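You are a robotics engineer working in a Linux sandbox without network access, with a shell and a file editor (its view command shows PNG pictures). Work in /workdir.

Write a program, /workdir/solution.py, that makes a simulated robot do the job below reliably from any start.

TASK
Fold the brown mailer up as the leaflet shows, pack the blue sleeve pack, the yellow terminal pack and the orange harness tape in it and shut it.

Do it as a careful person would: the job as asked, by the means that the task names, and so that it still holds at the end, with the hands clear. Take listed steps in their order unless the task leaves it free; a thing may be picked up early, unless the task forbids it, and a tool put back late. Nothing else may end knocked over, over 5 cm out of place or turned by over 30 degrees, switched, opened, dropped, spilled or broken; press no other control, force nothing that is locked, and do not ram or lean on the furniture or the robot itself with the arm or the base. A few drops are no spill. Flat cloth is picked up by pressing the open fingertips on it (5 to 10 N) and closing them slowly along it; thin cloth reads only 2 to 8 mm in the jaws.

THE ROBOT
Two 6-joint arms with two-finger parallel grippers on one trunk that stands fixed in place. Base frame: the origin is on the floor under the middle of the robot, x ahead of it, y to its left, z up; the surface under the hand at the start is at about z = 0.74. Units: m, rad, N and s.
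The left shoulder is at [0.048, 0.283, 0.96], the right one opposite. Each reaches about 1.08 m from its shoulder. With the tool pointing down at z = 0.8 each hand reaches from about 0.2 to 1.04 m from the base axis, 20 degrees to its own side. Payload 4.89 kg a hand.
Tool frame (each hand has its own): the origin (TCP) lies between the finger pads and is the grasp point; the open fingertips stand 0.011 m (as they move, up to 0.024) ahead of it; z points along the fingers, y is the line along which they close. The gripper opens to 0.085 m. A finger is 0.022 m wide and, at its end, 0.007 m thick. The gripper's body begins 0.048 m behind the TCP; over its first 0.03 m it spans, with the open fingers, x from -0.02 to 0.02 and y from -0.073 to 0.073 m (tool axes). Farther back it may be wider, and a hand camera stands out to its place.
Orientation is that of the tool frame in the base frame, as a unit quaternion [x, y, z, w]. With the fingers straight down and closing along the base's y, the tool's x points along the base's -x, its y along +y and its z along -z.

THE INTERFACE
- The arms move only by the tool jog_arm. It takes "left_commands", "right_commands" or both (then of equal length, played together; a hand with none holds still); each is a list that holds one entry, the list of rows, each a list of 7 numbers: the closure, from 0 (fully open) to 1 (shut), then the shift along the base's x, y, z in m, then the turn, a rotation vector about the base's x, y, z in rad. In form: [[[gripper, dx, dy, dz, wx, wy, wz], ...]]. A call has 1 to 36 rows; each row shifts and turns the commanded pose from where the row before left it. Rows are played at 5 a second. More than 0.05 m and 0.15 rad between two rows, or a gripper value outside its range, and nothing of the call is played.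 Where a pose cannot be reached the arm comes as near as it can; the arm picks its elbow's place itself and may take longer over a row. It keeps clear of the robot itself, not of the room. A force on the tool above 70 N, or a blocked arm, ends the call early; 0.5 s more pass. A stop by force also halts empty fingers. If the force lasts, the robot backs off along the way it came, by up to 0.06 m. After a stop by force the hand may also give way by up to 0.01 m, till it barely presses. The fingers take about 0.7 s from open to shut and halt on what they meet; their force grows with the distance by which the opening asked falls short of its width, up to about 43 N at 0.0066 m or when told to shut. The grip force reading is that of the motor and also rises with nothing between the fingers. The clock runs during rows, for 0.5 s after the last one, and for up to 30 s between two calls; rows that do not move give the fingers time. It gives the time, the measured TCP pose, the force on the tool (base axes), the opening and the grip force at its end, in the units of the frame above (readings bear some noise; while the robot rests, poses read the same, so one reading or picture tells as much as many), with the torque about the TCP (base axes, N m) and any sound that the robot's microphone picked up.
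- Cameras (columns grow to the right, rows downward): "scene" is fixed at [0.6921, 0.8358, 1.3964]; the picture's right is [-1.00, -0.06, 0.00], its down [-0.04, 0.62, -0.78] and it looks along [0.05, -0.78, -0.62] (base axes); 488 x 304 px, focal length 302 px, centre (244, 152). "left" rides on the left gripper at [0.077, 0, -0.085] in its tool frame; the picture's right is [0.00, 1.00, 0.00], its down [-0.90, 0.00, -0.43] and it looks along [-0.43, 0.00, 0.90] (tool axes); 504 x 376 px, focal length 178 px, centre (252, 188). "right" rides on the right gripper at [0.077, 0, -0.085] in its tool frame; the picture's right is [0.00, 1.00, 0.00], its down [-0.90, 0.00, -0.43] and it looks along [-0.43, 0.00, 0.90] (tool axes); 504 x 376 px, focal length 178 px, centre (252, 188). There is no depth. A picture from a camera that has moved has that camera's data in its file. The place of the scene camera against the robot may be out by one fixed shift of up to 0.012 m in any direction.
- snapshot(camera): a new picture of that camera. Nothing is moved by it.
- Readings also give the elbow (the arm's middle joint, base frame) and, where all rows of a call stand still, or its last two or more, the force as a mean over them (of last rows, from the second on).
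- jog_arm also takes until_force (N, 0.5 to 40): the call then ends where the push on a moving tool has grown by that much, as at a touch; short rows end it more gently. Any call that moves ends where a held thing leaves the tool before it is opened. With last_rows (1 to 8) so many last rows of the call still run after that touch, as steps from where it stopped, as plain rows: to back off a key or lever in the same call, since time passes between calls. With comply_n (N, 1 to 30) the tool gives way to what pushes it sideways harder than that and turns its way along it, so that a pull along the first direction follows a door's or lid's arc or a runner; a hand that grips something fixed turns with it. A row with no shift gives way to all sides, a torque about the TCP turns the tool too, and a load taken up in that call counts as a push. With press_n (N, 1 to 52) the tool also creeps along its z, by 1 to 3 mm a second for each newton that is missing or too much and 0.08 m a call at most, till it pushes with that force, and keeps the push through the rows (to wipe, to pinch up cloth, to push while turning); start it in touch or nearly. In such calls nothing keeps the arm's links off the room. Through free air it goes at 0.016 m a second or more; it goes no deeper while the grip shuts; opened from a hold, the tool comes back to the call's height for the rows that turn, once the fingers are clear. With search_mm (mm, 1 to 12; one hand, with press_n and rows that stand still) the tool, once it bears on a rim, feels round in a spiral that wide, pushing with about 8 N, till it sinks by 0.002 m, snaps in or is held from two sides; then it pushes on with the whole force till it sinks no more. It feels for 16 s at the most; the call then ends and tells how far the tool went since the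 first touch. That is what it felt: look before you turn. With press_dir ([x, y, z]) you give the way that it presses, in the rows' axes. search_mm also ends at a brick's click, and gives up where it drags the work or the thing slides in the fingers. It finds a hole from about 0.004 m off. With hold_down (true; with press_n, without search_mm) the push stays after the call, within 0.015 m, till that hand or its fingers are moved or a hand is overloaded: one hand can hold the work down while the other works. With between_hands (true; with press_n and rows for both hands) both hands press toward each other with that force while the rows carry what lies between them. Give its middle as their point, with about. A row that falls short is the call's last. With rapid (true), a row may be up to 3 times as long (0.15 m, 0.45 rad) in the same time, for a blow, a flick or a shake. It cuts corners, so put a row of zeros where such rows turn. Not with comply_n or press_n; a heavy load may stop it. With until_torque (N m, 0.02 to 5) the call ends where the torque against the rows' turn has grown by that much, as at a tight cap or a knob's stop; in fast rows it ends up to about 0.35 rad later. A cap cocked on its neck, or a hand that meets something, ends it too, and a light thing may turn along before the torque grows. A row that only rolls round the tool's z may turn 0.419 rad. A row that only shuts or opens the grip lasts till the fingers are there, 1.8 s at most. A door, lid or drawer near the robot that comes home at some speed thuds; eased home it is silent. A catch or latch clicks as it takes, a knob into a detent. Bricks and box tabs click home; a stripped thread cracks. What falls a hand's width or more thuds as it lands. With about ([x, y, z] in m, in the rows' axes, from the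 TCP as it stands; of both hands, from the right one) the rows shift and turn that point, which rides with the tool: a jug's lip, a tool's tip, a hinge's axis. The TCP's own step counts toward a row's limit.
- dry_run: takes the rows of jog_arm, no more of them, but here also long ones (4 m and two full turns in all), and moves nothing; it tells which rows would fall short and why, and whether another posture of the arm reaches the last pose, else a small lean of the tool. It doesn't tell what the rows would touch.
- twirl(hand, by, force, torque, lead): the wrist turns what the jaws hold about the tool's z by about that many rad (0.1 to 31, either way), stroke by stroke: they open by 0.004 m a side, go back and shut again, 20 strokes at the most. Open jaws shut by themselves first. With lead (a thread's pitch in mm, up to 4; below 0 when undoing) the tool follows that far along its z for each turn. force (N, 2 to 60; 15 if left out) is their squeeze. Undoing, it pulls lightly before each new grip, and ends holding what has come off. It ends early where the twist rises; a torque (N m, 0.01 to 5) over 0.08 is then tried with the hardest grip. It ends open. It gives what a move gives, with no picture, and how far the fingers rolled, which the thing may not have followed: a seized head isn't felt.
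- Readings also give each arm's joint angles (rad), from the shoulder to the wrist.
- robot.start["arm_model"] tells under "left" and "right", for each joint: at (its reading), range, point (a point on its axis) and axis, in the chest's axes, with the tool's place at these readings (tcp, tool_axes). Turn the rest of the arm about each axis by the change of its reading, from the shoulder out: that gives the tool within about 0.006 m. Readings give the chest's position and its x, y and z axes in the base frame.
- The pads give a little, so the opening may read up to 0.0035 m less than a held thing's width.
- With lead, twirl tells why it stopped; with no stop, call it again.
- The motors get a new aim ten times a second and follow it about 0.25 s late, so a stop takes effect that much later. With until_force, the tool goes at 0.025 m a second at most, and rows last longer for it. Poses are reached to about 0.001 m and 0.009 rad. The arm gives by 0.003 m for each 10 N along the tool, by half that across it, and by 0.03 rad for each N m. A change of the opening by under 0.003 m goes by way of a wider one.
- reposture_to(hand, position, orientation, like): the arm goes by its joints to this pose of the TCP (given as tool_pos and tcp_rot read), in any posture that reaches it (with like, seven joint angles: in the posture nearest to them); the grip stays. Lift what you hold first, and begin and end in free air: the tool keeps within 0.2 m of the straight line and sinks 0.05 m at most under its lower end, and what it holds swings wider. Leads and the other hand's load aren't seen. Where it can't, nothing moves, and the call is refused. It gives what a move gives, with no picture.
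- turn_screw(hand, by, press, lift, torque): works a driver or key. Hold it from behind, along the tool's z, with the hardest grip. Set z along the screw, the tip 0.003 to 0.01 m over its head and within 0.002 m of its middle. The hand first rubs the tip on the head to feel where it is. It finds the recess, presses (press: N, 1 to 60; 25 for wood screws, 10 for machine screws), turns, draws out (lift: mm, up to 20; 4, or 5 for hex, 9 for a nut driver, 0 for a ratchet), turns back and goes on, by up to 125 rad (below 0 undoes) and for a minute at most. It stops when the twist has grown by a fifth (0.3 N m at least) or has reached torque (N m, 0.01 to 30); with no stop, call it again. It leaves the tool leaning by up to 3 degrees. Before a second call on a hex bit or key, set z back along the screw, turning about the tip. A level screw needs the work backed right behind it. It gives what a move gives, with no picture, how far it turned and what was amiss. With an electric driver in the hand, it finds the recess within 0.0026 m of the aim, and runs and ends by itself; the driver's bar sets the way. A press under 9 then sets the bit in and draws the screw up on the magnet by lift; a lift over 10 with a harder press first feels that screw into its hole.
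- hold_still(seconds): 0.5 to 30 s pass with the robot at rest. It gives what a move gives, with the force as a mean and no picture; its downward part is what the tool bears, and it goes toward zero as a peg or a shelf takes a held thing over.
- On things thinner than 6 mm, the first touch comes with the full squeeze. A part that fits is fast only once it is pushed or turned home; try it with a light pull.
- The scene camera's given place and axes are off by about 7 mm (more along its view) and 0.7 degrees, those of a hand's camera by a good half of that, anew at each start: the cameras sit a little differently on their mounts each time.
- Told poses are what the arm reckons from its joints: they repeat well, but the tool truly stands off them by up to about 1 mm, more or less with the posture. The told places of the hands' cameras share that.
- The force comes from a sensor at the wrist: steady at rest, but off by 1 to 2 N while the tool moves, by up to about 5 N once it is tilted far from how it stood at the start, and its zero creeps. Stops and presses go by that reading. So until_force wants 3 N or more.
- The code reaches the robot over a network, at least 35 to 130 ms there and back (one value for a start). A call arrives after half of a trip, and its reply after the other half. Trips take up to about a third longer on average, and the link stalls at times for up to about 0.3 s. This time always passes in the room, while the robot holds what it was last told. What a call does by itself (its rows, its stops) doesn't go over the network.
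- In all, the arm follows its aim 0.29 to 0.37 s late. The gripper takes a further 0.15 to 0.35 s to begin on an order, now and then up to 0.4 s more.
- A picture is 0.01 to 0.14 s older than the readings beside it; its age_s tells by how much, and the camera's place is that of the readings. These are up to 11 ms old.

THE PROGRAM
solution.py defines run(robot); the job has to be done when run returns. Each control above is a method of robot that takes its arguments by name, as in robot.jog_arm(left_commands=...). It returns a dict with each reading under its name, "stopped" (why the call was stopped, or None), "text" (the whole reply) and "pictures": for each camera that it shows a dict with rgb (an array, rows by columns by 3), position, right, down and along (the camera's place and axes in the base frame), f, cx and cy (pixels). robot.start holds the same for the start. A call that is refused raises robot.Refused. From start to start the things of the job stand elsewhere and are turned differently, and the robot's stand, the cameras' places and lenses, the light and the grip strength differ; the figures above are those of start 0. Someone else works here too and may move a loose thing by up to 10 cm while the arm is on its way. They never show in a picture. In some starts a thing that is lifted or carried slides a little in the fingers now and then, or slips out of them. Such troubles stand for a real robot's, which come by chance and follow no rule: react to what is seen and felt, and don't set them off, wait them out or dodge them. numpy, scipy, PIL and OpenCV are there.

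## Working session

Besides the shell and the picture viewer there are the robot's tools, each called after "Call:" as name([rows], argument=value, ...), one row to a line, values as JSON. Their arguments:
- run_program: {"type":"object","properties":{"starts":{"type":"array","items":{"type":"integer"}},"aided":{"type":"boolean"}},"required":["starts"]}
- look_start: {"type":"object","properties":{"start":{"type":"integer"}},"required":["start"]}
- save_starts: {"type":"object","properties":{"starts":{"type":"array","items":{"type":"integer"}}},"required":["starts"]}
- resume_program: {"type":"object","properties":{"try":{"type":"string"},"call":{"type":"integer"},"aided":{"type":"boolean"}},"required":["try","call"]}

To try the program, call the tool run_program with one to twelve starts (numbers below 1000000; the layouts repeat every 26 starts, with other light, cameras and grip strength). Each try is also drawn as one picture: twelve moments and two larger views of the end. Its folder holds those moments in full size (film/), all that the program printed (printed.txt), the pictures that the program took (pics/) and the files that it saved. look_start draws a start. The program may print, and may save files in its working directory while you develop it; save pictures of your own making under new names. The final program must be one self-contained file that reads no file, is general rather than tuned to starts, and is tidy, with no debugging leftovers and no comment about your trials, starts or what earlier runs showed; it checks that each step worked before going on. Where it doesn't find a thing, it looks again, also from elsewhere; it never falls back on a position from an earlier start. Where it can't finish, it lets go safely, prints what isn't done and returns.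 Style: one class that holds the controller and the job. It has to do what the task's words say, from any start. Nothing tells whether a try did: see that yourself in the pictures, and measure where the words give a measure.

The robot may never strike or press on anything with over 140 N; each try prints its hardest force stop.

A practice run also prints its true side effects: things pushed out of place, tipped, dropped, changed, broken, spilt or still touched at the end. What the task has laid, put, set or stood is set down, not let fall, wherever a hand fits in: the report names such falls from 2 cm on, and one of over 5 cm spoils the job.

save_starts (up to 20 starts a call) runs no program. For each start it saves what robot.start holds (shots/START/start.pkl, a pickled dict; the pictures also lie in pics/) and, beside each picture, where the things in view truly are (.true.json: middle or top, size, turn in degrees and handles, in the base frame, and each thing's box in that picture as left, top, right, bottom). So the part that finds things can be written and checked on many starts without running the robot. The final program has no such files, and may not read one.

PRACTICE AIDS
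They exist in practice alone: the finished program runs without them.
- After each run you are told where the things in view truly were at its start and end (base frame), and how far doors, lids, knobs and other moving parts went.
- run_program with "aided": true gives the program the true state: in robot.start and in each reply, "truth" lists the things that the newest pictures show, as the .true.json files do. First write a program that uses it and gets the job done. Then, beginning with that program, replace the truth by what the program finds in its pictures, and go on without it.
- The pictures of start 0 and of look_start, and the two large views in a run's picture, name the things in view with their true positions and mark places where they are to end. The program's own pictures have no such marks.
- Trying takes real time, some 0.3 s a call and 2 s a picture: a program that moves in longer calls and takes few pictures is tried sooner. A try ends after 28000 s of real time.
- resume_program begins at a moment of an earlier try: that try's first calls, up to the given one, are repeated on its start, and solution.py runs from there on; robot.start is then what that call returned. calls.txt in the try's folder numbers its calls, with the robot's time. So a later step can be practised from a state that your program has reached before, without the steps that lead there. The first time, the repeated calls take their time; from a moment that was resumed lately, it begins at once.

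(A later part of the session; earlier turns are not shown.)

Call:
run_program(starts=[57,58,59,60,61,62,63,64,91,66,67,68], aided=true)

```text
start 57: the program ran to its end; ended at 688 s after 297 calls; force stops 0; side effects: none; picture: runs/034_start57/film.png
truly, at the start (base frame, m): brown mailer middle [0.741, -0.001, 0.741], turned -54.0 degrees; blue sleeve pack middle [0.762, 0.284, 0.748], turned -112.0 degrees; brown mailer inside top [0.744, 0.001, 0.743], turned -54.0 degrees; yellow terminal pack middle [0.68, -0.233, 0.748], turned -70.0 degrees; orange harness tape middle [0.66, -0.376, 0.748], turned -72.0 degrees; brown mailer left inner wall middle [0.621, 0.166, 0.741], turned to -0.0 degrees (shut 90.0, open 0.0); brown mailer left wall top middle [0.643, 0.135, 0.741], turned to -0.0 degrees (shut 90.0, open 0.0); brown mailer right front ear middle [0.737, -0.143, 0.741], turned to -0.0 degrees (shut 90.0, open 0.0); brown mailer left outer wall middle [0.666, 0.103, 0.741], turned to -0.0 degrees (shut 90.0, open 0.0); brown mailer left back ear middle [0.745, 0.14, 0.741], turned to 0.0 degrees (shut 90.0, open 0.0); brown mailer left front ear middle [0.606, 0.04, 0.741], turned to -0.0 degrees (shut 90.0, open 0.0); brown mailer right wall top middle [0.839, -0.138, 0.741], turned to -0.0 degrees (shut 90.0, open 0.0); brown mailer right inner wall middle [0.861, -0.169, 0.741], turned to -0.0 degrees (shut 90.0, open 0.0); brown mailer front wall middle [0.671, -0.052, 0.741], turned to 0.0 degrees (shut 90.0, open 0.0); brown mailer left lid wing middle [0.818, 0.186, 0.741], turned to 0.0 degrees (shut 90.0, open 0.0); brown mailer right outer wall middle [0.816, -0.106, 0.741], turned to -0.0 degrees (shut 90.0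, open 0.0)
truly, at the end (base frame, m): brown mailer left wall top middle [0.663, 0.092, 0.813], turned to 89.6 degrees (shut 90.0, open 0.0); brown mailer right wall top middle [0.664, -0.089, 0.812], turned to 91.3 degrees (shut 90.0, open 0.0); brown mailer left outer wall middle [0.663, 0.095, 0.777], turned to 89.6 degrees (shut 90.0, open 0.0); brown mailer right outer wall middle [0.664, -0.092, 0.777], turned to 89.6 degrees (shut 90.0, open 0.0); brown mailer right front ear middle [0.634, -0.089, 0.776], turned to 89.5 degrees (shut 90.0, open 0.0); brown mailer right lid wing middle [0.666, -0.081, 0.784], turned to 89.6 degrees (shut 90.0, open 0.0); brown mailer lid middle [0.664, 0.001, 0.81], turned to 91.4 degrees (shut 90.0, open 0.0); brown mailer tuck flap middle [0.614, 0.001, 0.776], turned to 88.1 degrees (shut 90.0, open 0.0); brown mailer front wall middle [0.611, 0.001, 0.777], turned to 87.9 degrees (shut 90.0, open 0.0); brown mailer back wall middle [0.714, 0.001, 0.777], turned to 91.1 degrees (shut 90.0, open 0.0)
truly, parts that move: brown mailer left inner wall turns from 90 (shut) to 0 (open) degrees: -0 at the start, -0 to 109.1 on the way, 89.8 at the end; brown mailer left wall top turns from 90 (shut) to 0 (open) degrees: -0 at the start, -0 to 95.1 on the way, 89.6 at the end; brown mailer right front ear turns from 90 (shut) to 0 (open) degrees: -0 at the start, -23.8 to 171.6 on the way, 89.5 at the end; brown mailer left outer wall turns from 90 (shut) to 0 (open) degrees: -0 at the start, -0 to 90.4 on the way, 89.6 at the end; brown mailer left back ear turns from 90 (shut) to 0 (open) degrees: 0 at the start, -20.1 to 162.8 on the way, 89.5 at the end; brown mailer left front ear turns from 90 (shut) to 0 (open) degrees: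 -0 at the start, -23.8 to 172 on the way, 89.4 at the end; brown mailer right wall top turns from 90 (shut) to 0 (open) degrees: -0 at the start, -0 to 98.6 on the way, 91.3 at the end; brown mailer right inner wall turns from 90 (shut) to 0 (open) degrees: -0 at the start, -0 to 110.5 on the way, 88.2 at the end
The mailer is folded, packed and shut.

start 58: the program ran to its end; ended at 757 s after 318 calls; force stops 0; side effects: none; picture: runs/034_start58/film.png
truly, at the start (base frame, m): brown mailer middle [0.738, -0.083, 0.741], turned -84.0 degrees; blue sleeve pack middle [0.763, 0.316, 0.748], turned -154.0 degrees; brown mailer inside top [0.742, -0.082, 0.743], turned -84.0 degrees; yellow terminal pack middle [0.846, -0.463, 0.748], turned 12.0 degrees; orange harness tape middle [0.714, -0.407, 0.748], turned -173.0 degrees; brown mailer right front ear middle [0.664, -0.203, 0.741], turned to -0.0 degrees (shut 90.0, open 0.0); brown mailer left front ear middle [0.641, 0.021, 0.741], turned to -0.0 degrees (shut 90.0, open 0.0); brown mailer left inner wall middle [0.717, 0.122, 0.741], turned to -0.0 degrees (shut 90.0, open 0.0); brown mailer left wall top middle [0.721, 0.084, 0.741], turned to -0.0 degrees (shut 90.0, open 0.0); brown mailer left outer wall middle [0.725, 0.046, 0.741], turned to -0.0 degrees (shut 90.0, open 0.0); brown mailer right inner wall middle [0.758, -0.287, 0.741], turned to -0.0 degrees (shut 90.0, open 0.0); brown mailer right wall top middle [0.755, -0.25, 0.741], turned to -0.0 degrees (shut 90.0, open 0.0); brown mailer right outer wall middle [0.751, -0.211, 0.741], turned to -0.0 degrees (shut 90.0, open 0.0); brown mailer front wall middle [0.651, -0.091, 0.741], turned to 0.0 degrees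 (shut 90.0, open 0.0); brown mailer left back ear middle [0.811, 0.038, 0.741], turned to 0.0 degrees (shut 90.0, open 0.0); brown mailer right back ear middle [0.834, -0.186, 0.741], turned to 0.0 degrees (shut 90.0, open 0.0)
truly, at the end (base frame, m): blue sleeve pack middle [0.756, -0.003, 0.783], turned 82.0 degrees; brown mailer tuck flap middle [0.711, 0.003, 0.854], turned to 64.9 degrees (shut 90.0, open 0.0); brown mailer front wall middle [0.719, 0.002, 0.777], turned to 91.0 degrees (shut 90.0, open 0.0); brown mailer lid middle [0.778, -0.006, 0.841], turned to 53.5 degrees (shut 90.0, open 0.0); brown mailer left lid wing middle [0.775, 0.077, 0.82], turned to 88.6 degrees (shut 90.0, open 0.0); brown mailer left wall top middle [0.781, 0.084, 0.812], turned to 90.8 degrees (shut 90.0, open 0.0); brown mailer right lid wing middle [0.753, -0.086, 0.82], turned to 88.6 degrees (shut 90.0, open 0.0); brown mailer right wall top middle [0.757, -0.095, 0.813], turned to 88.4 degrees (shut 90.0, open 0.0); brown mailer left outer wall middle [0.782, 0.087, 0.777], turned to 89.6 degrees (shut 90.0, open 0.0); brown mailer right inner wall middle [0.757, -0.091, 0.778], turned to 91.0 degrees (shut 90.0, open 0.0); brown mailer right outer wall middle [0.756, -0.098, 0.777], turned to 89.6 degrees (shut 90.0, open 0.0); brown mailer back wall middle [0.819, -0.012, 0.777], turned to 91.1 degrees (shut 90.0, open 0.0)
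truly, parts that move: brown mailer right front ear turns from 90 (shut) to 0 (open) degrees: -0 at the start, -20.9 to 172 on the way, 89.5 at the end; brown mailer left front ear turns from 90 (shut) to 0 (open) degrees: -0 at the start, -20.9 to 172 on the way, 89.5 at the end; brown mailer left inner wall turns from 90 (shut) to 0 (open) degrees: -0 at the start, -0 to 109.9 on the way, 88.6 at the end; brown mailer left wall top turns from 90 (shut) to 0 (open) degrees: -0 at the start, -0 to 95.1 on the way, 90.8 at the end; brown mailer left outer wall turns from 90 (shut) to 0 (open) degrees: -0 at the start, -0 to 90.4 on the way, 89.6 at the end; brown mailer right inner wall turns from 90 (shut) to 0 (open) degrees: -0 at the start, -0 to 108.8 on the way, 91 at the end; brown mailer right wall top turns from 90 (shut) to 0 (open) degrees: -0 at the start, -0 to 98.2 on the way, 88.4 at the end; brown mailer right outer wall turns from 90 (shut) to 0 (open) degrees: -0 at the start, -0.1 to 90.4 on the way, 89.6 at the end
Stopped: the lid does not stay down. Not done: shut the mailer.

start 59: the program ran to its end; ended at 681 s after 279 calls; force stops 0; side effects: none; picture: runs/034_start59/film.png
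truly, at the start (base frame, m): brown mailer middle [0.745, 0.041, 0.741], turned -125.0 degrees; blue sleeve pack middle [0.658, 0.361, 0.748], turned 86.0 degrees; brown mailer inside top [0.748, 0.038, 0.743], turned -125.0 degrees; yellow terminal pack middle [0.83, -0.337, 0.748], turned 24.0 degrees; orange harness tape middle [0.84, -0.234, 0.748], turned 50.0 degrees; brown mailer left front ear middle [0.739, 0.182, 0.741], turned to -0.0 degrees (shut 90.0, open 0.0); brown mailer front wall middle [0.674, 0.09, 0.741], turned to 0.0 degrees (shut 90.0, open 0.0); brown mailer left outer wall middle [0.819, 0.146, 0.741], turned to -0.0 degrees (shut 90.0, open 0.0); brown mailer left wall top middle [0.841, 0.178, 0.741], turned to -0.0 degrees (shut 90.0, open 0.0); brown mailer left inner wall middle [0.863, 0.209, 0.741], turned to -0.0 degrees (shut 90.0, open 0.0); brown mailer right front ear middle [0.61, -0.003, 0.741], turned to -0.0 degrees (shut 90.0, open 0.0); brown mailer right inner wall middle [0.627, -0.128, 0.741], turned to -0.0 degrees (shut 90.0, open 0.0); brown mailer left back ear middle [0.88, 0.084, 0.741], turned to 0.0 degrees (shut 90.0, open 0.0); brown mailer right wall top middle [0.649, -0.097, 0.741], turned to -0.0 degrees (shut 90.0, open 0.0); brown mailer back wall middle [0.816, -0.009, 0.741], turned to -0.0 degrees (shut 90.0, open 0.0); brown mailer right back ear middle [0.75, -0.101, 0.741], turned to 0.0 degrees (shut 90.0, open 0.0)
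truly, at the end (base frame, m): brown mailer left wall top middle [0.663, 0.091, 0.813], turned to 87.9 degrees (shut 90.0, open 0.0); brown mailer right wall top middle [0.666, -0.09, 0.813], turned to 88.2 degrees (shut 90.0, open 0.0); brown mailer left outer wall middle [0.663, 0.094, 0.777], turned to 89.6 degrees (shut 90.0, open 0.0); brown mailer right outer wall middle [0.666, -0.093, 0.777], turned to 89.6 degrees (shut 90.0, open 0.0); brown mailer right front ear middle [0.635, -0.09, 0.777], turned to 89.4 degrees (shut 90.0, open 0.0); brown mailer left inner wall middle [0.663, 0.087, 0.778], turned to 91.5 degrees (shut 90.0, open 0.0); brown mailer right inner wall middle [0.665, -0.086, 0.778], turned to 91.2 degrees (shut 90.0, open 0.0); brown mailer right lid wing middle [0.668, -0.082, 0.784], turned to 89.2 degrees (shut 90.0, open 0.0); brown mailer lid middle [0.664, 0.0, 0.81], turned to 91.5 degrees (shut 90.0, open 0.0); brown mailer front wall middle [0.611, 0.0, 0.777], turned to 87.4 degrees (shut 90.0, open 0.0); brown mailer tuck flap middle [0.615, 0.0, 0.776], turned to 88.1 degrees (shut 90.0, open 0.0); brown mailer back wall middle [0.715, 0.001, 0.777], turned to 91.1 degrees (shut 90.0, open 0.0)
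truly, parts that move: brown mailer left front ear turns from 90 (shut) to 0 (open) degrees: -0 at the start, -21.7 to 172 on the way, 89.4 at the end; brown mailer front wall turns from 90 (shut) to 0 (open) degrees: 0 at the start, -1.2 to 144.6 on the way, 87.4 at the end; brown mailer left outer wall turns from 90 (shut) to 0 (open) degrees: -0 at the start, -0 to 90.4 on the way, 89.6 at the end; brown mailer left wall top turns from 90 (shut) to 0 (open) degrees: -0 at the start, -0 to 97.5 on the way, 87.9 at the end; brown mailer left inner wall turns from 90 (shut) to 0 (open) degrees: -0 at the start, -0 to 109.3 on the way, 91.5 at the end; brown mailer right front ear turns from 90 (shut) to 0 (open) degrees: -0 at the start, -21.7 to 172 on the way, 89.4 at the end; brown mailer right inner wall turns from 90 (shut) to 0 (open) degrees: -0 at the start, -0 to 109.7 on the way, 91.2 at the end; brown mailer left back ear turns from 90 (shut) to 0 (open) degrees: 0 at the start, -22.1 to 163.1 on the way, 89.5 at the end
The mailer is folded, packed and shut.

start 60: the program ran to its end; ended at 760 s after 308 calls; force stops 0; side effects: none; picture: runs/034_start60/film.png
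truly, at the start (base frame, m): brown mailer middle [0.751, 0.061, 0.741], turned -109.0 degrees; blue sleeve pack middle [0.899, 0.35, 0.748], turned -35.0 degrees; brown mailer inside top [0.755, 0.06, 0.743], turned -109.0 degrees; yellow terminal pack middle [0.876, -0.245, 0.748], turned 12.0 degrees; orange harness tape middle [0.751, -0.292, 0.748], turned -158.0 degrees; brown mailer left front ear middle [0.706, 0.195, 0.741], turned to -0.0 degrees (shut 90.0, open 0.0); brown mailer left wall top middle [0.804, 0.22, 0.741], turned to -0.0 degrees (shut 90.0, open 0.0); brown mailer left outer wall middle [0.792, 0.184, 0.741], turned to -0.0 degrees (shut 90.0, open 0.0); brown mailer left inner wall middle [0.816, 0.256, 0.741], turned to -0.0 degrees (shut 90.0, open 0.0); brown mailer front wall middle [0.669, 0.089, 0.741], turned to 0.0 degrees (shut 90.0, open 0.0); brown mailer right inner wall middle [0.686, -0.134, 0.741], turned to -0.0 degrees (shut 90.0, open 0.0); brown mailer left back ear middle [0.868, 0.141, 0.741], turned to 0.0 degrees (shut 90.0, open 0.0); brown mailer right wall top middle [0.698, -0.098, 0.741], turned to -0.0 degrees (shut 90.0, open 0.0); brown mailer right front ear middle [0.634, -0.018, 0.741], turned to -0.0 degrees (shut 90.0, open 0.0); brown mailer back wall middle [0.834, 0.034, 0.741], turned to -0.0 degrees (shut 90.0, open 0.0); brown mailer right outer wall middle [0.71, -0.061, 0.741], turned to -0.0 degrees (shut 90.0, open 0.0)
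truly, at the end (base frame, m): blue sleeve pack middle [0.755, -0.006, 0.783], turned -95.0 degrees; brown mailer tuck flap middle [0.711, -0.001, 0.857], turned to 62.8 degrees (shut 90.0, open 0.0); brown mailer front wall middle [0.719, -0.002, 0.777], turned to 91.0 degrees (shut 90.0, open 0.0); brown mailer lid middle [0.78, -0.008, 0.842], turned to 52.5 degrees (shut 90.0, open 0.0); brown mailer left lid wing middle [0.773, 0.076, 0.821], turned to 88.5 degrees (shut 90.0, open 0.0); brown mailer left wall top middle [0.779, 0.083, 0.812], turned to 91.7 degrees (shut 90.0, open 0.0); brown mailer right lid wing middle [0.757, -0.088, 0.821], turned to 90.7 degrees (shut 90.0, open 0.0); brown mailer right wall top middle [0.76, -0.097, 0.812], turned to 91.2 degrees (shut 90.0, open 0.0); brown mailer left outer wall middle [0.779, 0.086, 0.777], turned to 89.6 degrees (shut 90.0, open 0.0); brown mailer right inner wall middle [0.761, -0.093, 0.778], turned to 88.2 degrees (shut 90.0, open 0.0); brown mailer right outer wall middle [0.76, -0.1, 0.777], turned to 89.6 degrees (shut 90.0, open 0.0); brown mailer back wall middle [0.82, -0.012, 0.777], turned to 91.1 degrees (shut 90.0, open 0.0)
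truly, parts that move: brown mailer left front ear turns from 90 (shut) to 0 (open) degrees: -0 at the start, -20.1 to 172 on the way, 89.5 at the end; brown mailer left wall top turns from 90 (shut) to 0 (open) degrees: -0 at the start, -0 to 96.6 on the way, 91.7 at the end; brown mailer left outer wall turns from 90 (shut) to 0 (open) degrees: -0 at the start, -0 to 90.4 on the way, 89.6 at the end; brown mailer left inner wall turns from 90 (shut) to 0 (open) degrees: -0 at the start, -0 to 108.7 on the way, 87.7 at the end; brown mailer front wall turns from 90 (shut) to 0 (open) degrees: 0 at the start, -1.1 to 144 on the way, 91 at the end; brown mailer right inner wall turns from 90 (shut) to 0 (open) degrees: -0 at the start, -0 to 109.3 on the way, 88.2 at the end; brown mailer left back ear turns from 90 (shut) to 0 (open) degrees: 0 at the start, -21.2 to 161.8 on the way, 89.5 at the end; brown mailer right wall top turns from 90 (shut) to 0 (open) degrees: -0 at the start, -0 to 98.8 on the way, 91.2 at the end
Stopped: the lid does not stay down. Not done: shut the mailer.

start 61: the program ran to its end; ended at 746 s after 316 calls; force stops 0; side effects: none; picture: runs/034_start61/film.png
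truly, at the start (base frame, m): brown mailer middle [0.772, -0.196, 0.741], turned 127.0 degrees; blue sleeve pack middle [0.915, 0.025, 0.748], turned 148.0 degrees; brown mailer inside top [0.768, -0.198, 0.743], turned 127.0 degrees; yellow terminal pack middle [0.708, -0.594, 0.748], turned -173.0 degrees; orange harness tape middle [1.004, -0.522, 0.748], turned 103.0 degrees; brown mailer right inner wall middle [0.647, -0.032, 0.741], turned to -0.0 degrees (shut 90.0, open 0.0); brown mailer left lid wing middle [0.7, -0.386, 0.741], turned to 0.0 degrees (shut 90.0, open 0.0); brown mailer tuck flap middle [0.569, -0.35, 0.741], turned to -0.0 degrees (shut 90.0, open 0.0); brown mailer right wall top middle [0.67, -0.062, 0.741], turned to -0.0 degrees (shut 90.0, open 0.0); brown mailer right outer wall middle [0.694, -0.093, 0.741], turned to -0.0 degrees (shut 90.0, open 0.0); brown mailer lid middle [0.634, -0.3, 0.741], turned to -0.0 degrees (shut 90.0, open 0.0); brown mailer right back ear middle [0.635, -0.158, 0.741], turned to 0.0 degrees (shut 90.0, open 0.0); brown mailer left back ear middle [0.772, -0.338, 0.741], turned to 0.0 degrees (shut 90.0, open 0.0); brown mailer right front ear middle [0.772, -0.055, 0.741], turned to -0.0 degrees (shut 90.0, open 0.0); brown mailer right lid wing middle [0.569, -0.214, 0.741], turned to -0.0 degrees (shut 90.0, open 0.0); brown mailer back wall middle [0.702, -0.249, 0.741], turned to -0.0 degrees (shut 90.0, open 0.0)
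truly, at the end (base frame, m): brown mailer right wall top middle [0.686, -0.09, 0.812], turned to 91.0 degrees (shut 90.0, open 0.0); brown mailer left wall top middle [0.687, 0.09, 0.812], turned to 91.4 degrees (shut 90.0, open 0.0); brown mailer left outer wall middle [0.687, 0.094, 0.777], turned to 89.6 degrees (shut 90.0, open 0.0); brown mailer right outer wall middle [0.686, -0.093, 0.777], turned to 89.6 degrees (shut 90.0, open 0.0); brown mailer right inner wall middle [0.686, -0.086, 0.778], turned to 88.4 degrees (shut 90.0, open 0.0); brown mailer right lid wing middle [0.688, -0.082, 0.784], turned to 89.6 degrees (shut 90.0, open 0.0); brown mailer lid middle [0.687, 0.0, 0.81], turned to 91.5 degrees (shut 90.0, open 0.0); brown mailer front wall middle [0.634, 0.0, 0.777], turned to 88.7 degrees (shut 90.0, open 0.0)
truly, parts that move: brown mailer right inner wall turns from 90 (shut) to 0 (open) degrees: -0 at the start, -0 to 110 on the way, 88.4 at the end; brown mailer left lid wing turns from 90 (shut) to 0 (open) degrees: 0 at the start, 0 to 163.3 on the way, 89.2 at the end; brown mailer tuck flap turns from 90 (shut) to 0 (open) degrees: -0 at the start, -0.9 to 114.6 on the way, 88.1 at the end; brown mailer right wall top turns from 90 (shut) to 0 (open) degrees: -0 at the start, -0 to 98.1 on the way, 91 at the end; brown mailer right outer wall turns from 90 (shut) to 0 (open) degrees: -0 at the start, -0.1 to 90.4 on the way, 89.6 at the end; brown mailer lid turns from 90 (shut) to 0 (open) degrees: -0 at the start, -3.2 to 91.6 on the way, 91.5 at the end; brown mailer right back ear turns from 90 (shut) to 0 (open) degrees: 0 at the start, -22.2 to 162.7 on the way, 89.5 at the end; brown mailer left back ear turns from 90 (shut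) to 0 (open) degrees: 0 at the start, -22.2 to 163.9 on the way, 89.5 at the end
The mailer is folded, packed and shut.

start 62: the program ran to its end; ended at 711 s after 296 calls; force stops 0; side effects: none; picture: runs/034_start62/film.png
truly, at the start (base frame, m): brown mailer middle [0.714, 0.111, 0.741], turned -100.0 degrees; blue sleeve pack middle [0.761, 0.471, 0.748], turned 88.0 degrees; brown mailer inside top [0.718, 0.11, 0.743], turned -100.0 degrees; yellow terminal pack middle [0.705, -0.299, 0.748], turned 55.0 degrees; orange harness tape middle [0.948, -0.112, 0.748], turned 75.0 degrees; brown mailer right inner wall middle [0.677, -0.091, 0.741], turned to -0.0 degrees (shut 90.0, open 0.0); brown mailer left inner wall middle [0.751, 0.313, 0.741], turned to -0.0 degrees (shut 90.0, open 0.0); brown mailer left wall top middle [0.744, 0.276, 0.741], turned to -0.0 degrees (shut 90.0, open 0.0); brown mailer right wall top middle [0.684, -0.054, 0.741], turned to -0.0 degrees (shut 90.0, open 0.0); brown mailer left outer wall middle [0.737, 0.238, 0.741], turned to -0.0 degrees (shut 90.0, open 0.0); brown mailer left front ear middle [0.65, 0.237, 0.741], turned to -0.0 degrees (shut 90.0, open 0.0); brown mailer right outer wall middle [0.691, -0.016, 0.741], turned to -0.0 degrees (shut 90.0, open 0.0); brown mailer left back ear middle [0.818, 0.206, 0.741], turned to 0.0 degrees (shut 90.0, open 0.0); brown mailer right back ear middle [0.778, -0.015, 0.741], turned to 0.0 degrees (shut 90.0, open 0.0); brown mailer right front ear middle [0.61, 0.016, 0.741], turned to -0.0 degrees (shut 90.0, open 0.0); brown mailer front wall middle [0.629, 0.127, 0.741], turned to -0.0 degrees (shut 90.0, open 0.0)
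truly, at the end (base frame, m): brown mailer left wall top middle [0.684, 0.091, 0.813], turned to 88.7 degrees (shut 90.0, open 0.0); brown mailer right wall top middle [0.687, -0.09, 0.813], turned to 89.1 degrees (shut 90.0, open 0.0); brown mailer left outer wall middle [0.684, 0.094, 0.777], turned to 89.6 degrees (shut 90.0, open 0.0); brown mailer right outer wall middle [0.687, -0.093, 0.777], turned to 89.6 degrees (shut 90.0, open 0.0); brown mailer right inner wall middle [0.687, -0.086, 0.778], turned to 90.3 degrees (shut 90.0, open 0.0); brown mailer right lid wing middle [0.689, -0.082, 0.784], turned to 89.2 degrees (shut 90.0, open 0.0); brown mailer lid middle [0.686, 0.001, 0.81], turned to 91.5 degrees (shut 90.0, open 0.0); brown mailer front wall middle [0.634, 0.0, 0.777], turned to 89.3 degrees (shut 90.0, open 0.0)
truly, parts that move: brown mailer right inner wall turns from 90 (shut) to 0 (open) degrees: -0 at the start, -0 to 110.1 on the way, 90.3 at the end; brown mailer left inner wall turns from 90 (shut) to 0 (open) degrees: -0 at the start, -0 to 109 on the way, 90.7 at the end; brown mailer left wall top turns from 90 (shut) to 0 (open) degrees: -0 at the start, -0 to 95.3 on the way, 88.7 at the end; brown mailer right wall top turns from 90 (shut) to 0 (open) degrees: -0 at the start, -0 to 91.2 on the way, 89.1 at the end; brown mailer left outer wall turns from 90 (shut) to 0 (open) degrees: -0 at the start, -0 to 90.4 on the way, 89.6 at the end; brown mailer left front ear turns from 90 (shut) to 0 (open) degrees: -0 at the start, -23.4 to 172 on the way, 89.5 at the end; brown mailer right outer wall turns from 90 (shut) to 0 (open) degrees: -0 at the start, -0.1 to 90.4 on the way, 89.6 at the end; brown mailer left back ear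 turns from 90 (shut) to 0 (open) degrees: 0 at the start, -20.8 to 163.2 on the way, 89.5 at the end
The mailer is folded, packed and shut.

start 63: the program ran to its end; ended at 741 s after 307 calls; force stops 0; side effects: none; picture: runs/034_start63/film.png
truly, at the start (base frame, m): brown mailer middle [0.731, -0.025, 0.741], turned -103.0 degrees; blue sleeve pack middle [0.819, 0.307, 0.748], turned 158.0 degrees; brown mailer inside top [0.735, -0.026, 0.743], turned -103.0 degrees; yellow terminal pack middle [0.743, -0.363, 0.748], turned 141.0 degrees; orange harness tape middle [0.939, -0.244, 0.748], turned 139.0 degrees; brown mailer left front ear middle [0.673, 0.104, 0.741], turned to -0.0 degrees (shut 90.0, open 0.0); brown mailer right inner wall middle [0.685, -0.226, 0.741], turned to -0.0 degrees (shut 90.0, open 0.0); brown mailer left inner wall middle [0.777, 0.175, 0.741], turned to -0.0 degrees (shut 90.0, open 0.0); brown mailer left wall top middle [0.769, 0.138, 0.741], turned to -0.0 degrees (shut 90.0, open 0.0); brown mailer left outer wall middle [0.76, 0.1, 0.741], turned to -0.0 degrees (shut 90.0, open 0.0); brown mailer right wall top middle [0.694, -0.189, 0.741], turned to -0.0 degrees (shut 90.0, open 0.0); brown mailer front wall middle [0.647, -0.006, 0.741], turned to 0.0 degrees (shut 90.0, open 0.0); brown mailer right outer wall middle [0.702, -0.151, 0.741], turned to -0.0 degrees (shut 90.0, open 0.0); brown mailer right front ear middle [0.623, -0.116, 0.741], turned to -0.0 degrees (shut 90.0, open 0.0); brown mailer left back ear middle [0.84, 0.065, 0.741], turned to 0.0 degrees (shut 90.0, open 0.0); brown mailer right back ear middle [0.789, -0.154, 0.741], turned to 0.0 degrees (shut 90.0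, open 0.0)
truly, at the end (base frame, m): blue sleeve pack middle [0.757, -0.001, 0.783], turned 82.0 degrees; brown mailer tuck flap middle [0.71, 0.002, 0.856], turned to 66.0 degrees (shut 90.0, open 0.0); brown mailer front wall middle [0.717, 0.001, 0.777], turned to 91.1 degrees (shut 90.0, open 0.0); brown mailer lid middle [0.777, -0.007, 0.842], turned to 52.5 degrees (shut 90.0, open 0.0); brown mailer left lid wing middle [0.774, 0.077, 0.821], turned to 88.5 degrees (shut 90.0, open 0.0); brown mailer left wall top middle [0.78, 0.084, 0.813], turned to 89.1 degrees (shut 90.0, open 0.0); brown mailer right lid wing middle [0.752, -0.087, 0.821], turned to 88.7 degrees (shut 90.0, open 0.0); brown mailer right wall top middle [0.756, -0.095, 0.813], turned to 87.8 degrees (shut 90.0, open 0.0); brown mailer left outer wall middle [0.78, 0.087, 0.777], turned to 89.6 degrees (shut 90.0, open 0.0); brown mailer right outer wall middle [0.755, -0.098, 0.777], turned to 89.6 degrees (shut 90.0, open 0.0); brown mailer back wall middle [0.818, -0.012, 0.777], turned to 91.1 degrees (shut 90.0, open 0.0)
truly, parts that move: brown mailer left front ear turns from 90 (shut) to 0 (open) degrees: -0 at the start, -22.1 to 172 on the way, 89.5 at the end; brown mailer right inner wall turns from 90 (shut) to 0 (open) degrees: -0 at the start, -0 to 109.4 on the way, 91.6 at the end; brown mailer left inner wall turns from 90 (shut) to 0 (open) degrees: -0 at the start, -0 to 110.8 on the way, 90.3 at the end; brown mailer left wall top turns from 90 (shut) to 0 (open) degrees: -0 at the start, -0 to 95.2 on the way, 89.1 at the end; brown mailer left outer wall turns from 90 (shut) to 0 (open) degrees: -0 at the start, -0 to 90.4 on the way, 89.6 at the end; brown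 mailer right wall top turns from 90 (shut) to 0 (open) degrees: -0 at the start, -0 to 91.3 on the way, 87.8 at the end; brown mailer front wall turns from 90 (shut) to 0 (open) degrees: 0 at the start, -1.2 to 144.8 on the way, 91.1 at the end; brown mailer right outer wall turns from 90 (shut) to 0 (open) degrees: -0 at the start, -0.2 to 90.4 on the way, 89.6 at the end
Stopped: the lid does not stay down. Not done: shut the mailer.

start 64: the program ran to its end; ended at 747 s after 308 calls; force stops 0; side effects: none; picture: runs/034_start64/film.png
truly, at the start (base frame, m): brown mailer middle [0.725, 0.045, 0.741], turned -79.0 degrees; blue sleeve pack middle [0.782, 0.357, 0.748], turned -61.0 degrees; brown mailer inside top [0.729, 0.046, 0.743], turned -79.0 degrees; yellow terminal pack middle [0.887, -0.32, 0.748], turned -3.0 degrees; orange harness tape middle [0.628, -0.164, 0.748], turned 85.0 degrees; brown mailer left inner wall middle [0.686, 0.248, 0.741], turned to -0.0 degrees (shut 90.0, open 0.0); brown mailer left wall top middle [0.693, 0.21, 0.741], turned to -0.0 degrees (shut 90.0, open 0.0); brown mailer left outer wall middle [0.701, 0.172, 0.741], turned to -0.0 degrees (shut 90.0, open 0.0); brown mailer left back ear middle [0.788, 0.172, 0.741], turned to 0.0 degrees (shut 90.0, open 0.0); brown mailer left front ear middle [0.62, 0.14, 0.741], turned to -0.0 degrees (shut 90.0, open 0.0); brown mailer left lid wing middle [0.873, 0.184, 0.741], turned to 0.0 degrees (shut 90.0, open 0.0); brown mailer back wall middle [0.81, 0.062, 0.741], turned to -0.0 degrees (shut 90.0, open 0.0); brown mailer front wall middle [0.64, 0.029, 0.741], turned to 0.0 degrees (shut 90.0, open 0.0); brown mailer right front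 ear middle [0.662, -0.081, 0.741], turned to -0.0 degrees (shut 90.0, open 0.0); brown mailer right inner wall middle [0.763, -0.157, 0.741], turned to -0.0 degrees (shut 90.0, open 0.0); brown mailer lid middle [0.894, 0.078, 0.741], turned to -0.0 degrees (shut 90.0, open 0.0)
truly, at the end (base frame, m): blue sleeve pack middle [0.726, -0.005, 0.783], turned -97.0 degrees; brown mailer tuck flap middle [0.68, 0.0, 0.854], turned to 62.8 degrees (shut 90.0, open 0.0); brown mailer lid middle [0.748, -0.008, 0.841], turned to 54.1 degrees (shut 90.0, open 0.0); brown mailer front wall middle [0.689, -0.001, 0.777], turned to 91.1 degrees (shut 90.0, open 0.0); brown mailer left lid wing middle [0.745, 0.075, 0.819], turned to 88.6 degrees (shut 90.0, open 0.0); brown mailer left wall top middle [0.751, 0.082, 0.813], turned to 89.9 degrees (shut 90.0, open 0.0); brown mailer right lid wing middle [0.724, -0.089, 0.819], turned to 88.6 degrees (shut 90.0, open 0.0); brown mailer right wall top middle [0.728, -0.097, 0.812], turned to 92.4 degrees (shut 90.0, open 0.0); brown mailer left outer wall middle [0.751, 0.086, 0.777], turned to 89.6 degrees (shut 90.0, open 0.0); brown mailer right inner wall middle [0.728, -0.093, 0.778], turned to 87.0 degrees (shut 90.0, open 0.0); brown mailer right outer wall middle [0.728, -0.1, 0.777], turned to 89.6 degrees (shut 90.0, open 0.0); brown mailer back wall middle [0.79, -0.013, 0.777], turned to 91.1 degrees (shut 90.0, open 0.0)
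truly, parts that move: brown mailer left inner wall turns from 90 (shut) to 0 (open) degrees: -0 at the start, -0 to 108.2 on the way, 89.5 at the end; brown mailer left wall top turns from 90 (shut) to 0 (open) degrees: -0 at the start, -0 to 98.1 on the way, 89.9 at the end; brown mailer left outer wall turns from 90 (shut) to 0 (open) degrees: -0 at the start, -0 to 90.4 on the way, 89.6 at the end; brown mailer left back ear turns from 90 (shut) to 0 (open) degrees: 0 at the start, -22.3 to 163.5 on the way, 89.5 at the end; brown mailer left front ear turns from 90 (shut) to 0 (open) degrees: -0 at the start, -20 to 172 on the way, 89.5 at the end; brown mailer left lid wing turns from 90 (shut) to 0 (open) degrees: 0 at the start, 0 to 163.8 on the way, 88.6 at the end; brown mailer back wall turns from 90 (shut) to 0 (open) degrees: -0 at the start, -0.7 to 146.2 on the way, 91.1 at the end; brown mailer front wall turns from 90 (shut) to 0 (open) degrees: 0 at the start, -1.1 to 143.9 on the way, 91.1 at the end
Stopped: the lid does not stay down. Not done: shut the mailer.

start 91: the program ran to its end; ended at 787 s after 335 calls; force stops 0; side effects: none; picture: runs/034_start91/film.png
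truly, at the start (base frame, m): brown mailer middle [0.732, -0.171, 0.741], turned -97.0 degrees; blue sleeve pack middle [0.82, 0.227, 0.748], turned -88.0 degrees; brown mailer inside top [0.736, -0.171, 0.743], turned -97.0 degrees; yellow terminal pack middle [0.869, -0.37, 0.748], turned 10.0 degrees; orange harness tape middle [0.633, -0.385, 0.748], turned 61.0 degrees; brown mailer right front ear middle [0.634, -0.272, 0.742], turned to -0.0 degrees (shut 90.0, open 0.0); brown mailer right inner wall middle [0.708, -0.375, 0.741], turned to 0.0 degrees (shut 90.0, open 0.0); brown mailer left front ear middle [0.661, -0.049, 0.741], turned to -0.0 degrees (shut 90.0, open 0.0); brown mailer right wall top middle [0.713, -0.337, 0.741], turned to 0.0 degrees (shut 90.0, open 0.0); brown mailer right outer wall middle [0.717, -0.299, 0.741], turned to -0.0 degrees (shut 90.0, open 0.0); brown mailer left inner wall middle [0.757, 0.034, 0.741], turned to -0.0 degrees (shut 90.0, open 0.0); brown mailer left wall top middle [0.752, -0.004, 0.741], turned to -0.0 degrees (shut 90.0, open 0.0); brown mailer left outer wall middle [0.748, -0.043, 0.741], turned to 0.0 degrees (shut 90.0, open 0.0); brown mailer front wall middle [0.646, -0.16, 0.742], turned to 0.0 degrees (shut 90.0, open 0.0); brown mailer right back ear middle [0.804, -0.293, 0.741], turned to -0.0 degrees (shut 90.0, open 0.0); brown mailer left back ear middle [0.831, -0.069, 0.741], turned to 0.0 degrees (shut 90.0, open 0.0)
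truly, at the end (base frame, m): blue sleeve pack middle [0.724, -0.006, 0.783], turned -99.0 degrees; brown mailer tuck flap middle [0.68, 0.0, 0.855], turned to 65.1 degrees (shut 90.0, open 0.0); brown mailer lid middle [0.747, -0.01, 0.842], turned to 53.0 degrees (shut 90.0, open 0.0); brown mailer front wall middle [0.688, -0.001, 0.777], turned to 91.1 degrees (shut 90.0, open 0.0); brown mailer left lid wing middle [0.745, 0.074, 0.82], turned to 88.5 degrees (shut 90.0, open 0.0); brown mailer left wall top middle [0.751, 0.081, 0.812], turned to 91.3 degrees (shut 90.0, open 0.0); brown mailer right lid wing middle [0.721, -0.09, 0.82], turned to 88.5 degrees (shut 90.0, open 0.0); brown mailer right wall top middle [0.724, -0.098, 0.813], turned to 88.5 degrees (shut 90.0, open 0.0); brown mailer left outer wall middle [0.752, 0.084, 0.777], turned to 89.6 degrees (shut 90.0, open 0.0); brown mailer right inner wall middle [0.725, -0.094, 0.778], turned to 90.9 degrees (shut 90.0, open 0.0); brown mailer right outer wall middle [0.724, -0.101, 0.777], turned to 89.6 degrees (shut 90.0, open 0.0); brown mailer back wall middle [0.788, -0.016, 0.777], turned to 91.1 degrees (shut 90.0, open 0.0)
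truly, parts that move: brown mailer right front ear turns from 90 (shut) to 0 (open) degrees: -0 at the start, -21.4 to 172 on the way, 89.5 at the end; brown mailer right inner wall turns from 90 (shut) to 0 (open) degrees: 0 at the start, 0 to 100.5 on the way, 90.9 at the end; brown mailer left front ear turns from 90 (shut) to 0 (open) degrees: -0 at the start, -21.4 to 172 on the way, 89.5 at the end; brown mailer right wall top turns from 90 (shut) to 0 (open) degrees: 0 at the start, 0 to 97.7 on the way, 88.5 at the end; brown mailer right outer wall turns from 90 (shut) to 0 (open) degrees: -0 at the start, -0.1 to 90.4 on the way, 89.6 at the end; brown mailer left inner wall turns from 90 (shut) to 0 (open) degrees: -0 at the start, -0 to 110.5 on the way, 88.1 at the end; brown mailer left wall top turns from 90 (shut) to 0 (open) degrees: -0 at the start, -0 to 95.9 on the way, 91.3 at the end; brown mailer left outer wall turns from 90 (shut) to 0 (open) degrees: 0 at the start, 0 to 90.4 on the way, 89.6 at the end
Stopped: the lid does not stay down. Not done: shut the mailer.

start 66: the program ran to its end; ended at 782 s after 327 calls; force stops 0; side effects: none; picture: runs/034_start66/film.png
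truly, at the start (base frame, m): brown mailer middle [0.723, 0.027, 0.741], turned -68.0 degrees; blue sleeve pack middle [0.99, 0.336, 0.748], turned -35.0 degrees; brown mailer inside top [0.726, 0.028, 0.743], turned -68.0 degrees; yellow terminal pack middle [0.902, -0.186, 0.748], turned 57.0 degrees; orange harness tape middle [0.696, -0.337, 0.748], turned 41.0 degrees; brown mailer left front ear middle [0.602, 0.1, 0.741], turned to -0.0 degrees (shut 90.0, open 0.0); brown mailer left inner wall middle [0.647, 0.218, 0.741], turned to -0.0 degrees (shut 90.0, open 0.0); brown mailer left wall top middle [0.661, 0.183, 0.741], turned to -0.0 degrees (shut 90.0, open 0.0); brown mailer left outer wall middle [0.675, 0.147, 0.741], turned to -0.0 degrees (shut 90.0, open 0.0); brown mailer right front ear middle [0.684, -0.11, 0.741], turned to -0.0 degrees (shut 90.0, open 0.0); brown mailer front wall middle [0.642, -0.005, 0.741], turned to -0.0 degrees (shut 90.0, open 0.0); brown mailer right inner wall middle [0.798, -0.165, 0.741], turned to -0.0 degrees (shut 90.0, open 0.0); brown mailer right wall top middle [0.784, -0.13, 0.741], turned to -0.0 degrees (shut 90.0, open 0.0); brown mailer left back ear middle [0.761, 0.163, 0.741], turned to 0.0 degrees (shut 90.0, open 0.0); brown mailer right outer wall middle [0.77, -0.093, 0.741], turned to -0.0 degrees (shut 90.0, open 0.0); brown mailer back wall middle [0.804, 0.058, 0.741], turned to -0.0 degrees (shut 90.0, open 0.0)
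truly, at the end (base frame, m): blue sleeve pack middle [0.744, -0.004, 0.783], turned -96.0 degrees; brown mailer tuck flap middle [0.698, 0.0, 0.857], turned to 58.4 degrees (shut 90.0, open 0.0); brown mailer lid middle [0.768, -0.007, 0.841], turned to 53.7 degrees (shut 90.0, open 0.0); brown mailer front wall middle [0.708, -0.001, 0.777], turned to 91.1 degrees (shut 90.0, open 0.0); brown mailer left lid wing middle [0.762, 0.077, 0.82], turned to 88.6 degrees (shut 90.0, open 0.0); brown mailer left wall top middle [0.768, 0.084, 0.813], turned to 90.3 degrees (shut 90.0, open 0.0); brown mailer right lid wing middle [0.745, -0.087, 0.82], turned to 89.4 degrees (shut 90.0, open 0.0); brown mailer right wall top middle [0.749, -0.096, 0.813], turned to 89.3 degrees (shut 90.0, open 0.0); brown mailer left outer wall middle [0.768, 0.087, 0.777], turned to 89.6 degrees (shut 90.0, open 0.0); brown mailer right inner wall middle [0.749, -0.092, 0.778], turned to 90.1 degrees (shut 90.0, open 0.0); brown mailer right outer wall middle [0.748, -0.099, 0.777], turned to 89.6 degrees (shut 90.0, open 0.0); brown mailer back wall middle [0.809, -0.011, 0.777], turned to 91.1 degrees (shut 90.0, open 0.0)
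truly, parts that move: brown mailer left front ear turns from 90 (shut) to 0 (open) degrees: -0 at the start, -23.2 to 172 on the way, 89.5 at the end; brown mailer left inner wall turns from 90 (shut) to 0 (open) degrees: -0 at the start, -0 to 110 on the way, 89.1 at the end; brown mailer left wall top turns from 90 (shut) to 0 (open) degrees: -0 at the start, -0 to 95.1 on the way, 90.3 at the end; brown mailer left outer wall turns from 90 (shut) to 0 (open) degrees: -0 at the start, -0 to 90.4 on the way, 89.6 at the end; brown mailer right front ear turns from 90 (shut) to 0 (open) degrees: -0 at the start, -23.2 to 170.7 on the way, 89.5 at the end; brown mailer front wall turns from 90 (shut) to 0 (open) degrees: -0 at the start, -1 to 145.2 on the way, 91.1 at the end; brown mailer right inner wall turns from 90 (shut) to 0 (open) degrees: -0 at the start, -0 to 107.6 on the way, 90.1 at the end; brown mailer right wall top turns from 90 (shut) to 0 (open) degrees: -0 at the start, -0 to 98.2 on the way, 89.3 at the end
Stopped: the lid does not stay down. Not done: shut the mailer.

start 67: the program ran to its end; ended at 789 s after 336 calls; force stops 0; side effects: none; picture: runs/034_start67/film.png
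truly, at the start (base frame, m): brown mailer middle [0.867, -0.007, 0.741], turned 61.0 degrees; blue sleeve pack middle [0.79, 0.284, 0.748], turned 91.0 degrees; brown mailer inside top [0.863, -0.006, 0.743], turned 61.0 degrees; yellow terminal pack middle [0.739, -0.364, 0.748], turned 156.0 degrees; orange harness tape middle [0.687, -0.477, 0.748], turned 146.0 degrees; brown mailer tuck flap middle [0.645, 0.116, 0.741], turned to -0.0 degrees (shut 90.0, open 0.0); brown mailer left inner wall middle [0.766, -0.187, 0.741], turned to -0.0 degrees (shut 90.0, open 0.0); brown mailer left wall top middle [0.785, -0.154, 0.741], turned to -0.0 degrees (shut 90.0, open 0.0); brown mailer lid middle [0.716, 0.077, 0.741], turned to -0.0 degrees (shut 90.0, open 0.0); brown mailer left lid wing middle [0.664, -0.018, 0.741], turned to 0.0 degrees (shut 90.0, open 0.0); brown mailer left outer wall middle [0.804, -0.12, 0.741], turned to -0.0 degrees (shut 90.0, open 0.0); brown mailer right lid wing middle [0.77, 0.171, 0.741], turned to 0.0 degrees (shut 90.0, open 0.0); brown mailer left front ear middle [0.886, -0.148, 0.741], turned to -0.0 degrees (shut 90.0, open 0.0); brown mailer back wall middle [0.791, 0.035, 0.741], turned to -0.0 degrees (shut 90.0, open 0.0); brown mailer left back ear middle [0.737, -0.064, 0.741], turned to 0.0 degrees (shut 90.0, open 0.0); brown mailer right back ear middle [0.847, 0.133, 0.741], turned to 0.0 degrees (shut 90.0, open 0.0)
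truly, at the end (base frame, m): blue sleeve pack middle [0.737, 0.002, 0.783], turned 87.0 degrees; brown mailer tuck flap middle [0.693, 0.003, 0.86], turned to 63.0 degrees (shut 90.0, open 0.0); brown mailer lid middle [0.761, -0.001, 0.843], turned to 50.9 degrees (shut 90.0, open 0.0); brown mailer left lid wing middle [0.751, 0.082, 0.822], turned to 88.5 degrees (shut 90.0, open 0.0); brown mailer front wall middle [0.7, 0.003, 0.777], turned to 91.1 degrees (shut 90.0, open 0.0); brown mailer left wall top middle [0.756, 0.09, 0.813], turned to 85.8 degrees (shut 90.0, open 0.0); brown mailer right lid wing middle [0.741, -0.082, 0.822], turned to 90.5 degrees (shut 90.0, open 0.0); brown mailer right wall top middle [0.745, -0.09, 0.812], turned to 92.5 degrees (shut 90.0, open 0.0); brown mailer left outer wall middle [0.756, 0.093, 0.777], turned to 89.6 degrees (shut 90.0, open 0.0); brown mailer right inner wall middle [0.745, -0.087, 0.778], turned to 87.0 degrees (shut 90.0, open 0.0); brown mailer right outer wall middle [0.745, -0.094, 0.777], turned to 89.6 degrees (shut 90.0, open 0.0); brown mailer back wall middle [0.801, -0.004, 0.777], turned to 91.1 degrees (shut 90.0, open 0.0)
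truly, parts that move: brown mailer tuck flap turns from 90 (shut) to 0 (open) degrees: -0 at the start, -2.1 to 109.4 on the way, 63 at the end; brown mailer left inner wall turns from 90 (shut) to 0 (open) degrees: -0 at the start, -0 to 109.4 on the way, 93.6 at the end; brown mailer left wall top turns from 90 (shut) to 0 (open) degrees: -0 at the start, -0 to 95.4 on the way, 85.8 at the end; brown mailer lid turns from 90 (shut) to 0 (open) degrees: -0 at the start, -4.1 to 86.2 on the way, 50.9 at the end; brown mailer left lid wing turns from 90 (shut) to 0 (open) degrees: 0 at the start, 0 to 163.8 on the way, 88.5 at the end; brown mailer left outer wall turns from 90 (shut) to 0 (open) degrees: -0 at the start, -0 to 90.4 on the way, 89.6 at the end; brown mailer right lid wing turns from 90 (shut) to 0 (open) degrees: 0 at the start, -0.8 to 171.5 on the way, 90.5 at the end; brown mailer left front ear turns from 90 (shut) to 0 (open) degrees: -0 at the start, -18.3 to 171.7 on the way, 89.5 at the end
Stopped: the lid does not stay down. Not done: shut the mailer.

start 68: the program ran to its end; ended at 761 s after 326 calls; force stops 0; side effects: none; picture: runs/034_start68/film.png
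truly, at the start (base frame, m): brown mailer middle [0.858, -0.061, 0.741], turned 120.0 degrees; blue sleeve pack middle [0.936, 0.317, 0.748], turned -115.0 degrees; brown mailer inside top [0.854, -0.063, 0.743], turned 120.0 degrees; yellow terminal pack middle [0.837, -0.354, 0.748], turned 96.0 degrees; orange harness tape middle [0.751, -0.36, 0.748], turned -144.0 degrees; brown mailer tuck flap middle [0.637, -0.187, 0.741], turned to -0.0 degrees (shut 90.0, open 0.0); brown mailer right lid wing middle [0.655, -0.052, 0.741], turned to 0.0 degrees (shut 90.0, open 0.0); brown mailer left lid wing middle [0.762, -0.24, 0.741], turned to 0.0 degrees (shut 90.0, open 0.0); brown mailer right inner wall middle [0.756, 0.117, 0.741], turned to -0.0 degrees (shut 90.0, open 0.0); brown mailer right back ear middle [0.728, -0.006, 0.741], turned to 0.0 degrees (shut 90.0, open 0.0); brown mailer lid middle [0.708, -0.147, 0.741], turned to -0.0 degrees (shut 90.0, open 0.0); brown mailer right wall top middle [0.775, 0.084, 0.741], turned to -0.0 degrees (shut 90.0, open 0.0); brown mailer right outer wall middle [0.794, 0.051, 0.741], turned to -0.0 degrees (shut 90.0, open 0.0); brown mailer left back ear middle [0.839, -0.202, 0.741], turned to 0.0 degrees (shut 90.0, open 0.0); brown mailer back wall middle [0.782, -0.105, 0.741], turned to -0.0 degrees (shut 90.0, open 0.0)
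truly, at the end (base frame, m): brown mailer left wall top middle [0.682, 0.092, 0.812], turned to 91.3 degrees (shut 90.0, open 0.0); brown mailer right wall top middle [0.685, -0.089, 0.813], turned to 88.6 degrees (shut 90.0, open 0.0); brown mailer left outer wall middle [0.682, 0.095, 0.777], turned to 89.6 degrees (shut 90.0, open 0.0); brown mailer right front ear middle [0.656, -0.089, 0.776], turned to 89.4 degrees (shut 90.0, open 0.0); brown mailer right outer wall middle [0.685, -0.092, 0.777], turned to 89.6 degrees (shut 90.0, open 0.0); brown mailer right inner wall middle [0.685, -0.085, 0.778], turned to 90.8 degrees (shut 90.0, open 0.0); brown mailer right lid wing middle [0.687, -0.08, 0.784], turned to 91.9 degrees (shut 90.0, open 0.0); brown mailer lid middle [0.684, 0.001, 0.81], turned to 91.5 degrees (shut 90.0, open 0.0); brown mailer front wall middle [0.631, 0.001, 0.777], turned to 88.4 degrees (shut 90.0, open 0.0); brown mailer back wall middle [0.735, 0.002, 0.777], turned to 91.1 degrees (shut 90.0, open 0.0)
truly, parts that move: brown mailer tuck flap turns from 90 (shut) to 0 (open) degrees: -0 at the start, -1.5 to 113.7 on the way, 88.1 at the end; brown mailer right lid wing turns from 90 (shut) to 0 (open) degrees: 0 at the start, -0.8 to 172 on the way, 91.9 at the end; brown mailer left lid wing turns from 90 (shut) to 0 (open) degrees: 0 at the start, 0 to 163 on the way, 89.2 at the end; brown mailer right inner wall turns from 90 (shut) to 0 (open) degrees: -0 at the start, -0 to 109.7 on the way, 90.8 at the end; brown mailer right back ear turns from 90 (shut) to 0 (open) degrees: 0 at the start, -22.1 to 162.2 on the way, 89.5 at the end; brown mailer lid turns from 90 (shut) to 0 (open) degrees: -0 at the start, -4.6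 to 91.6 on the way, 91.5 at the end; brown mailer right wall top turns from 90 (shut) to 0 (open) degrees: -0 at the start, -0 to 97.8 on the way, 88.6 at the end; brown mailer right outer wall turns from 90 (shut) to 0 (open) degrees: -0 at the start, -0.2 to 90.3 on the way, 89.6 at the end
The mailer is folded, packed and shut.
```

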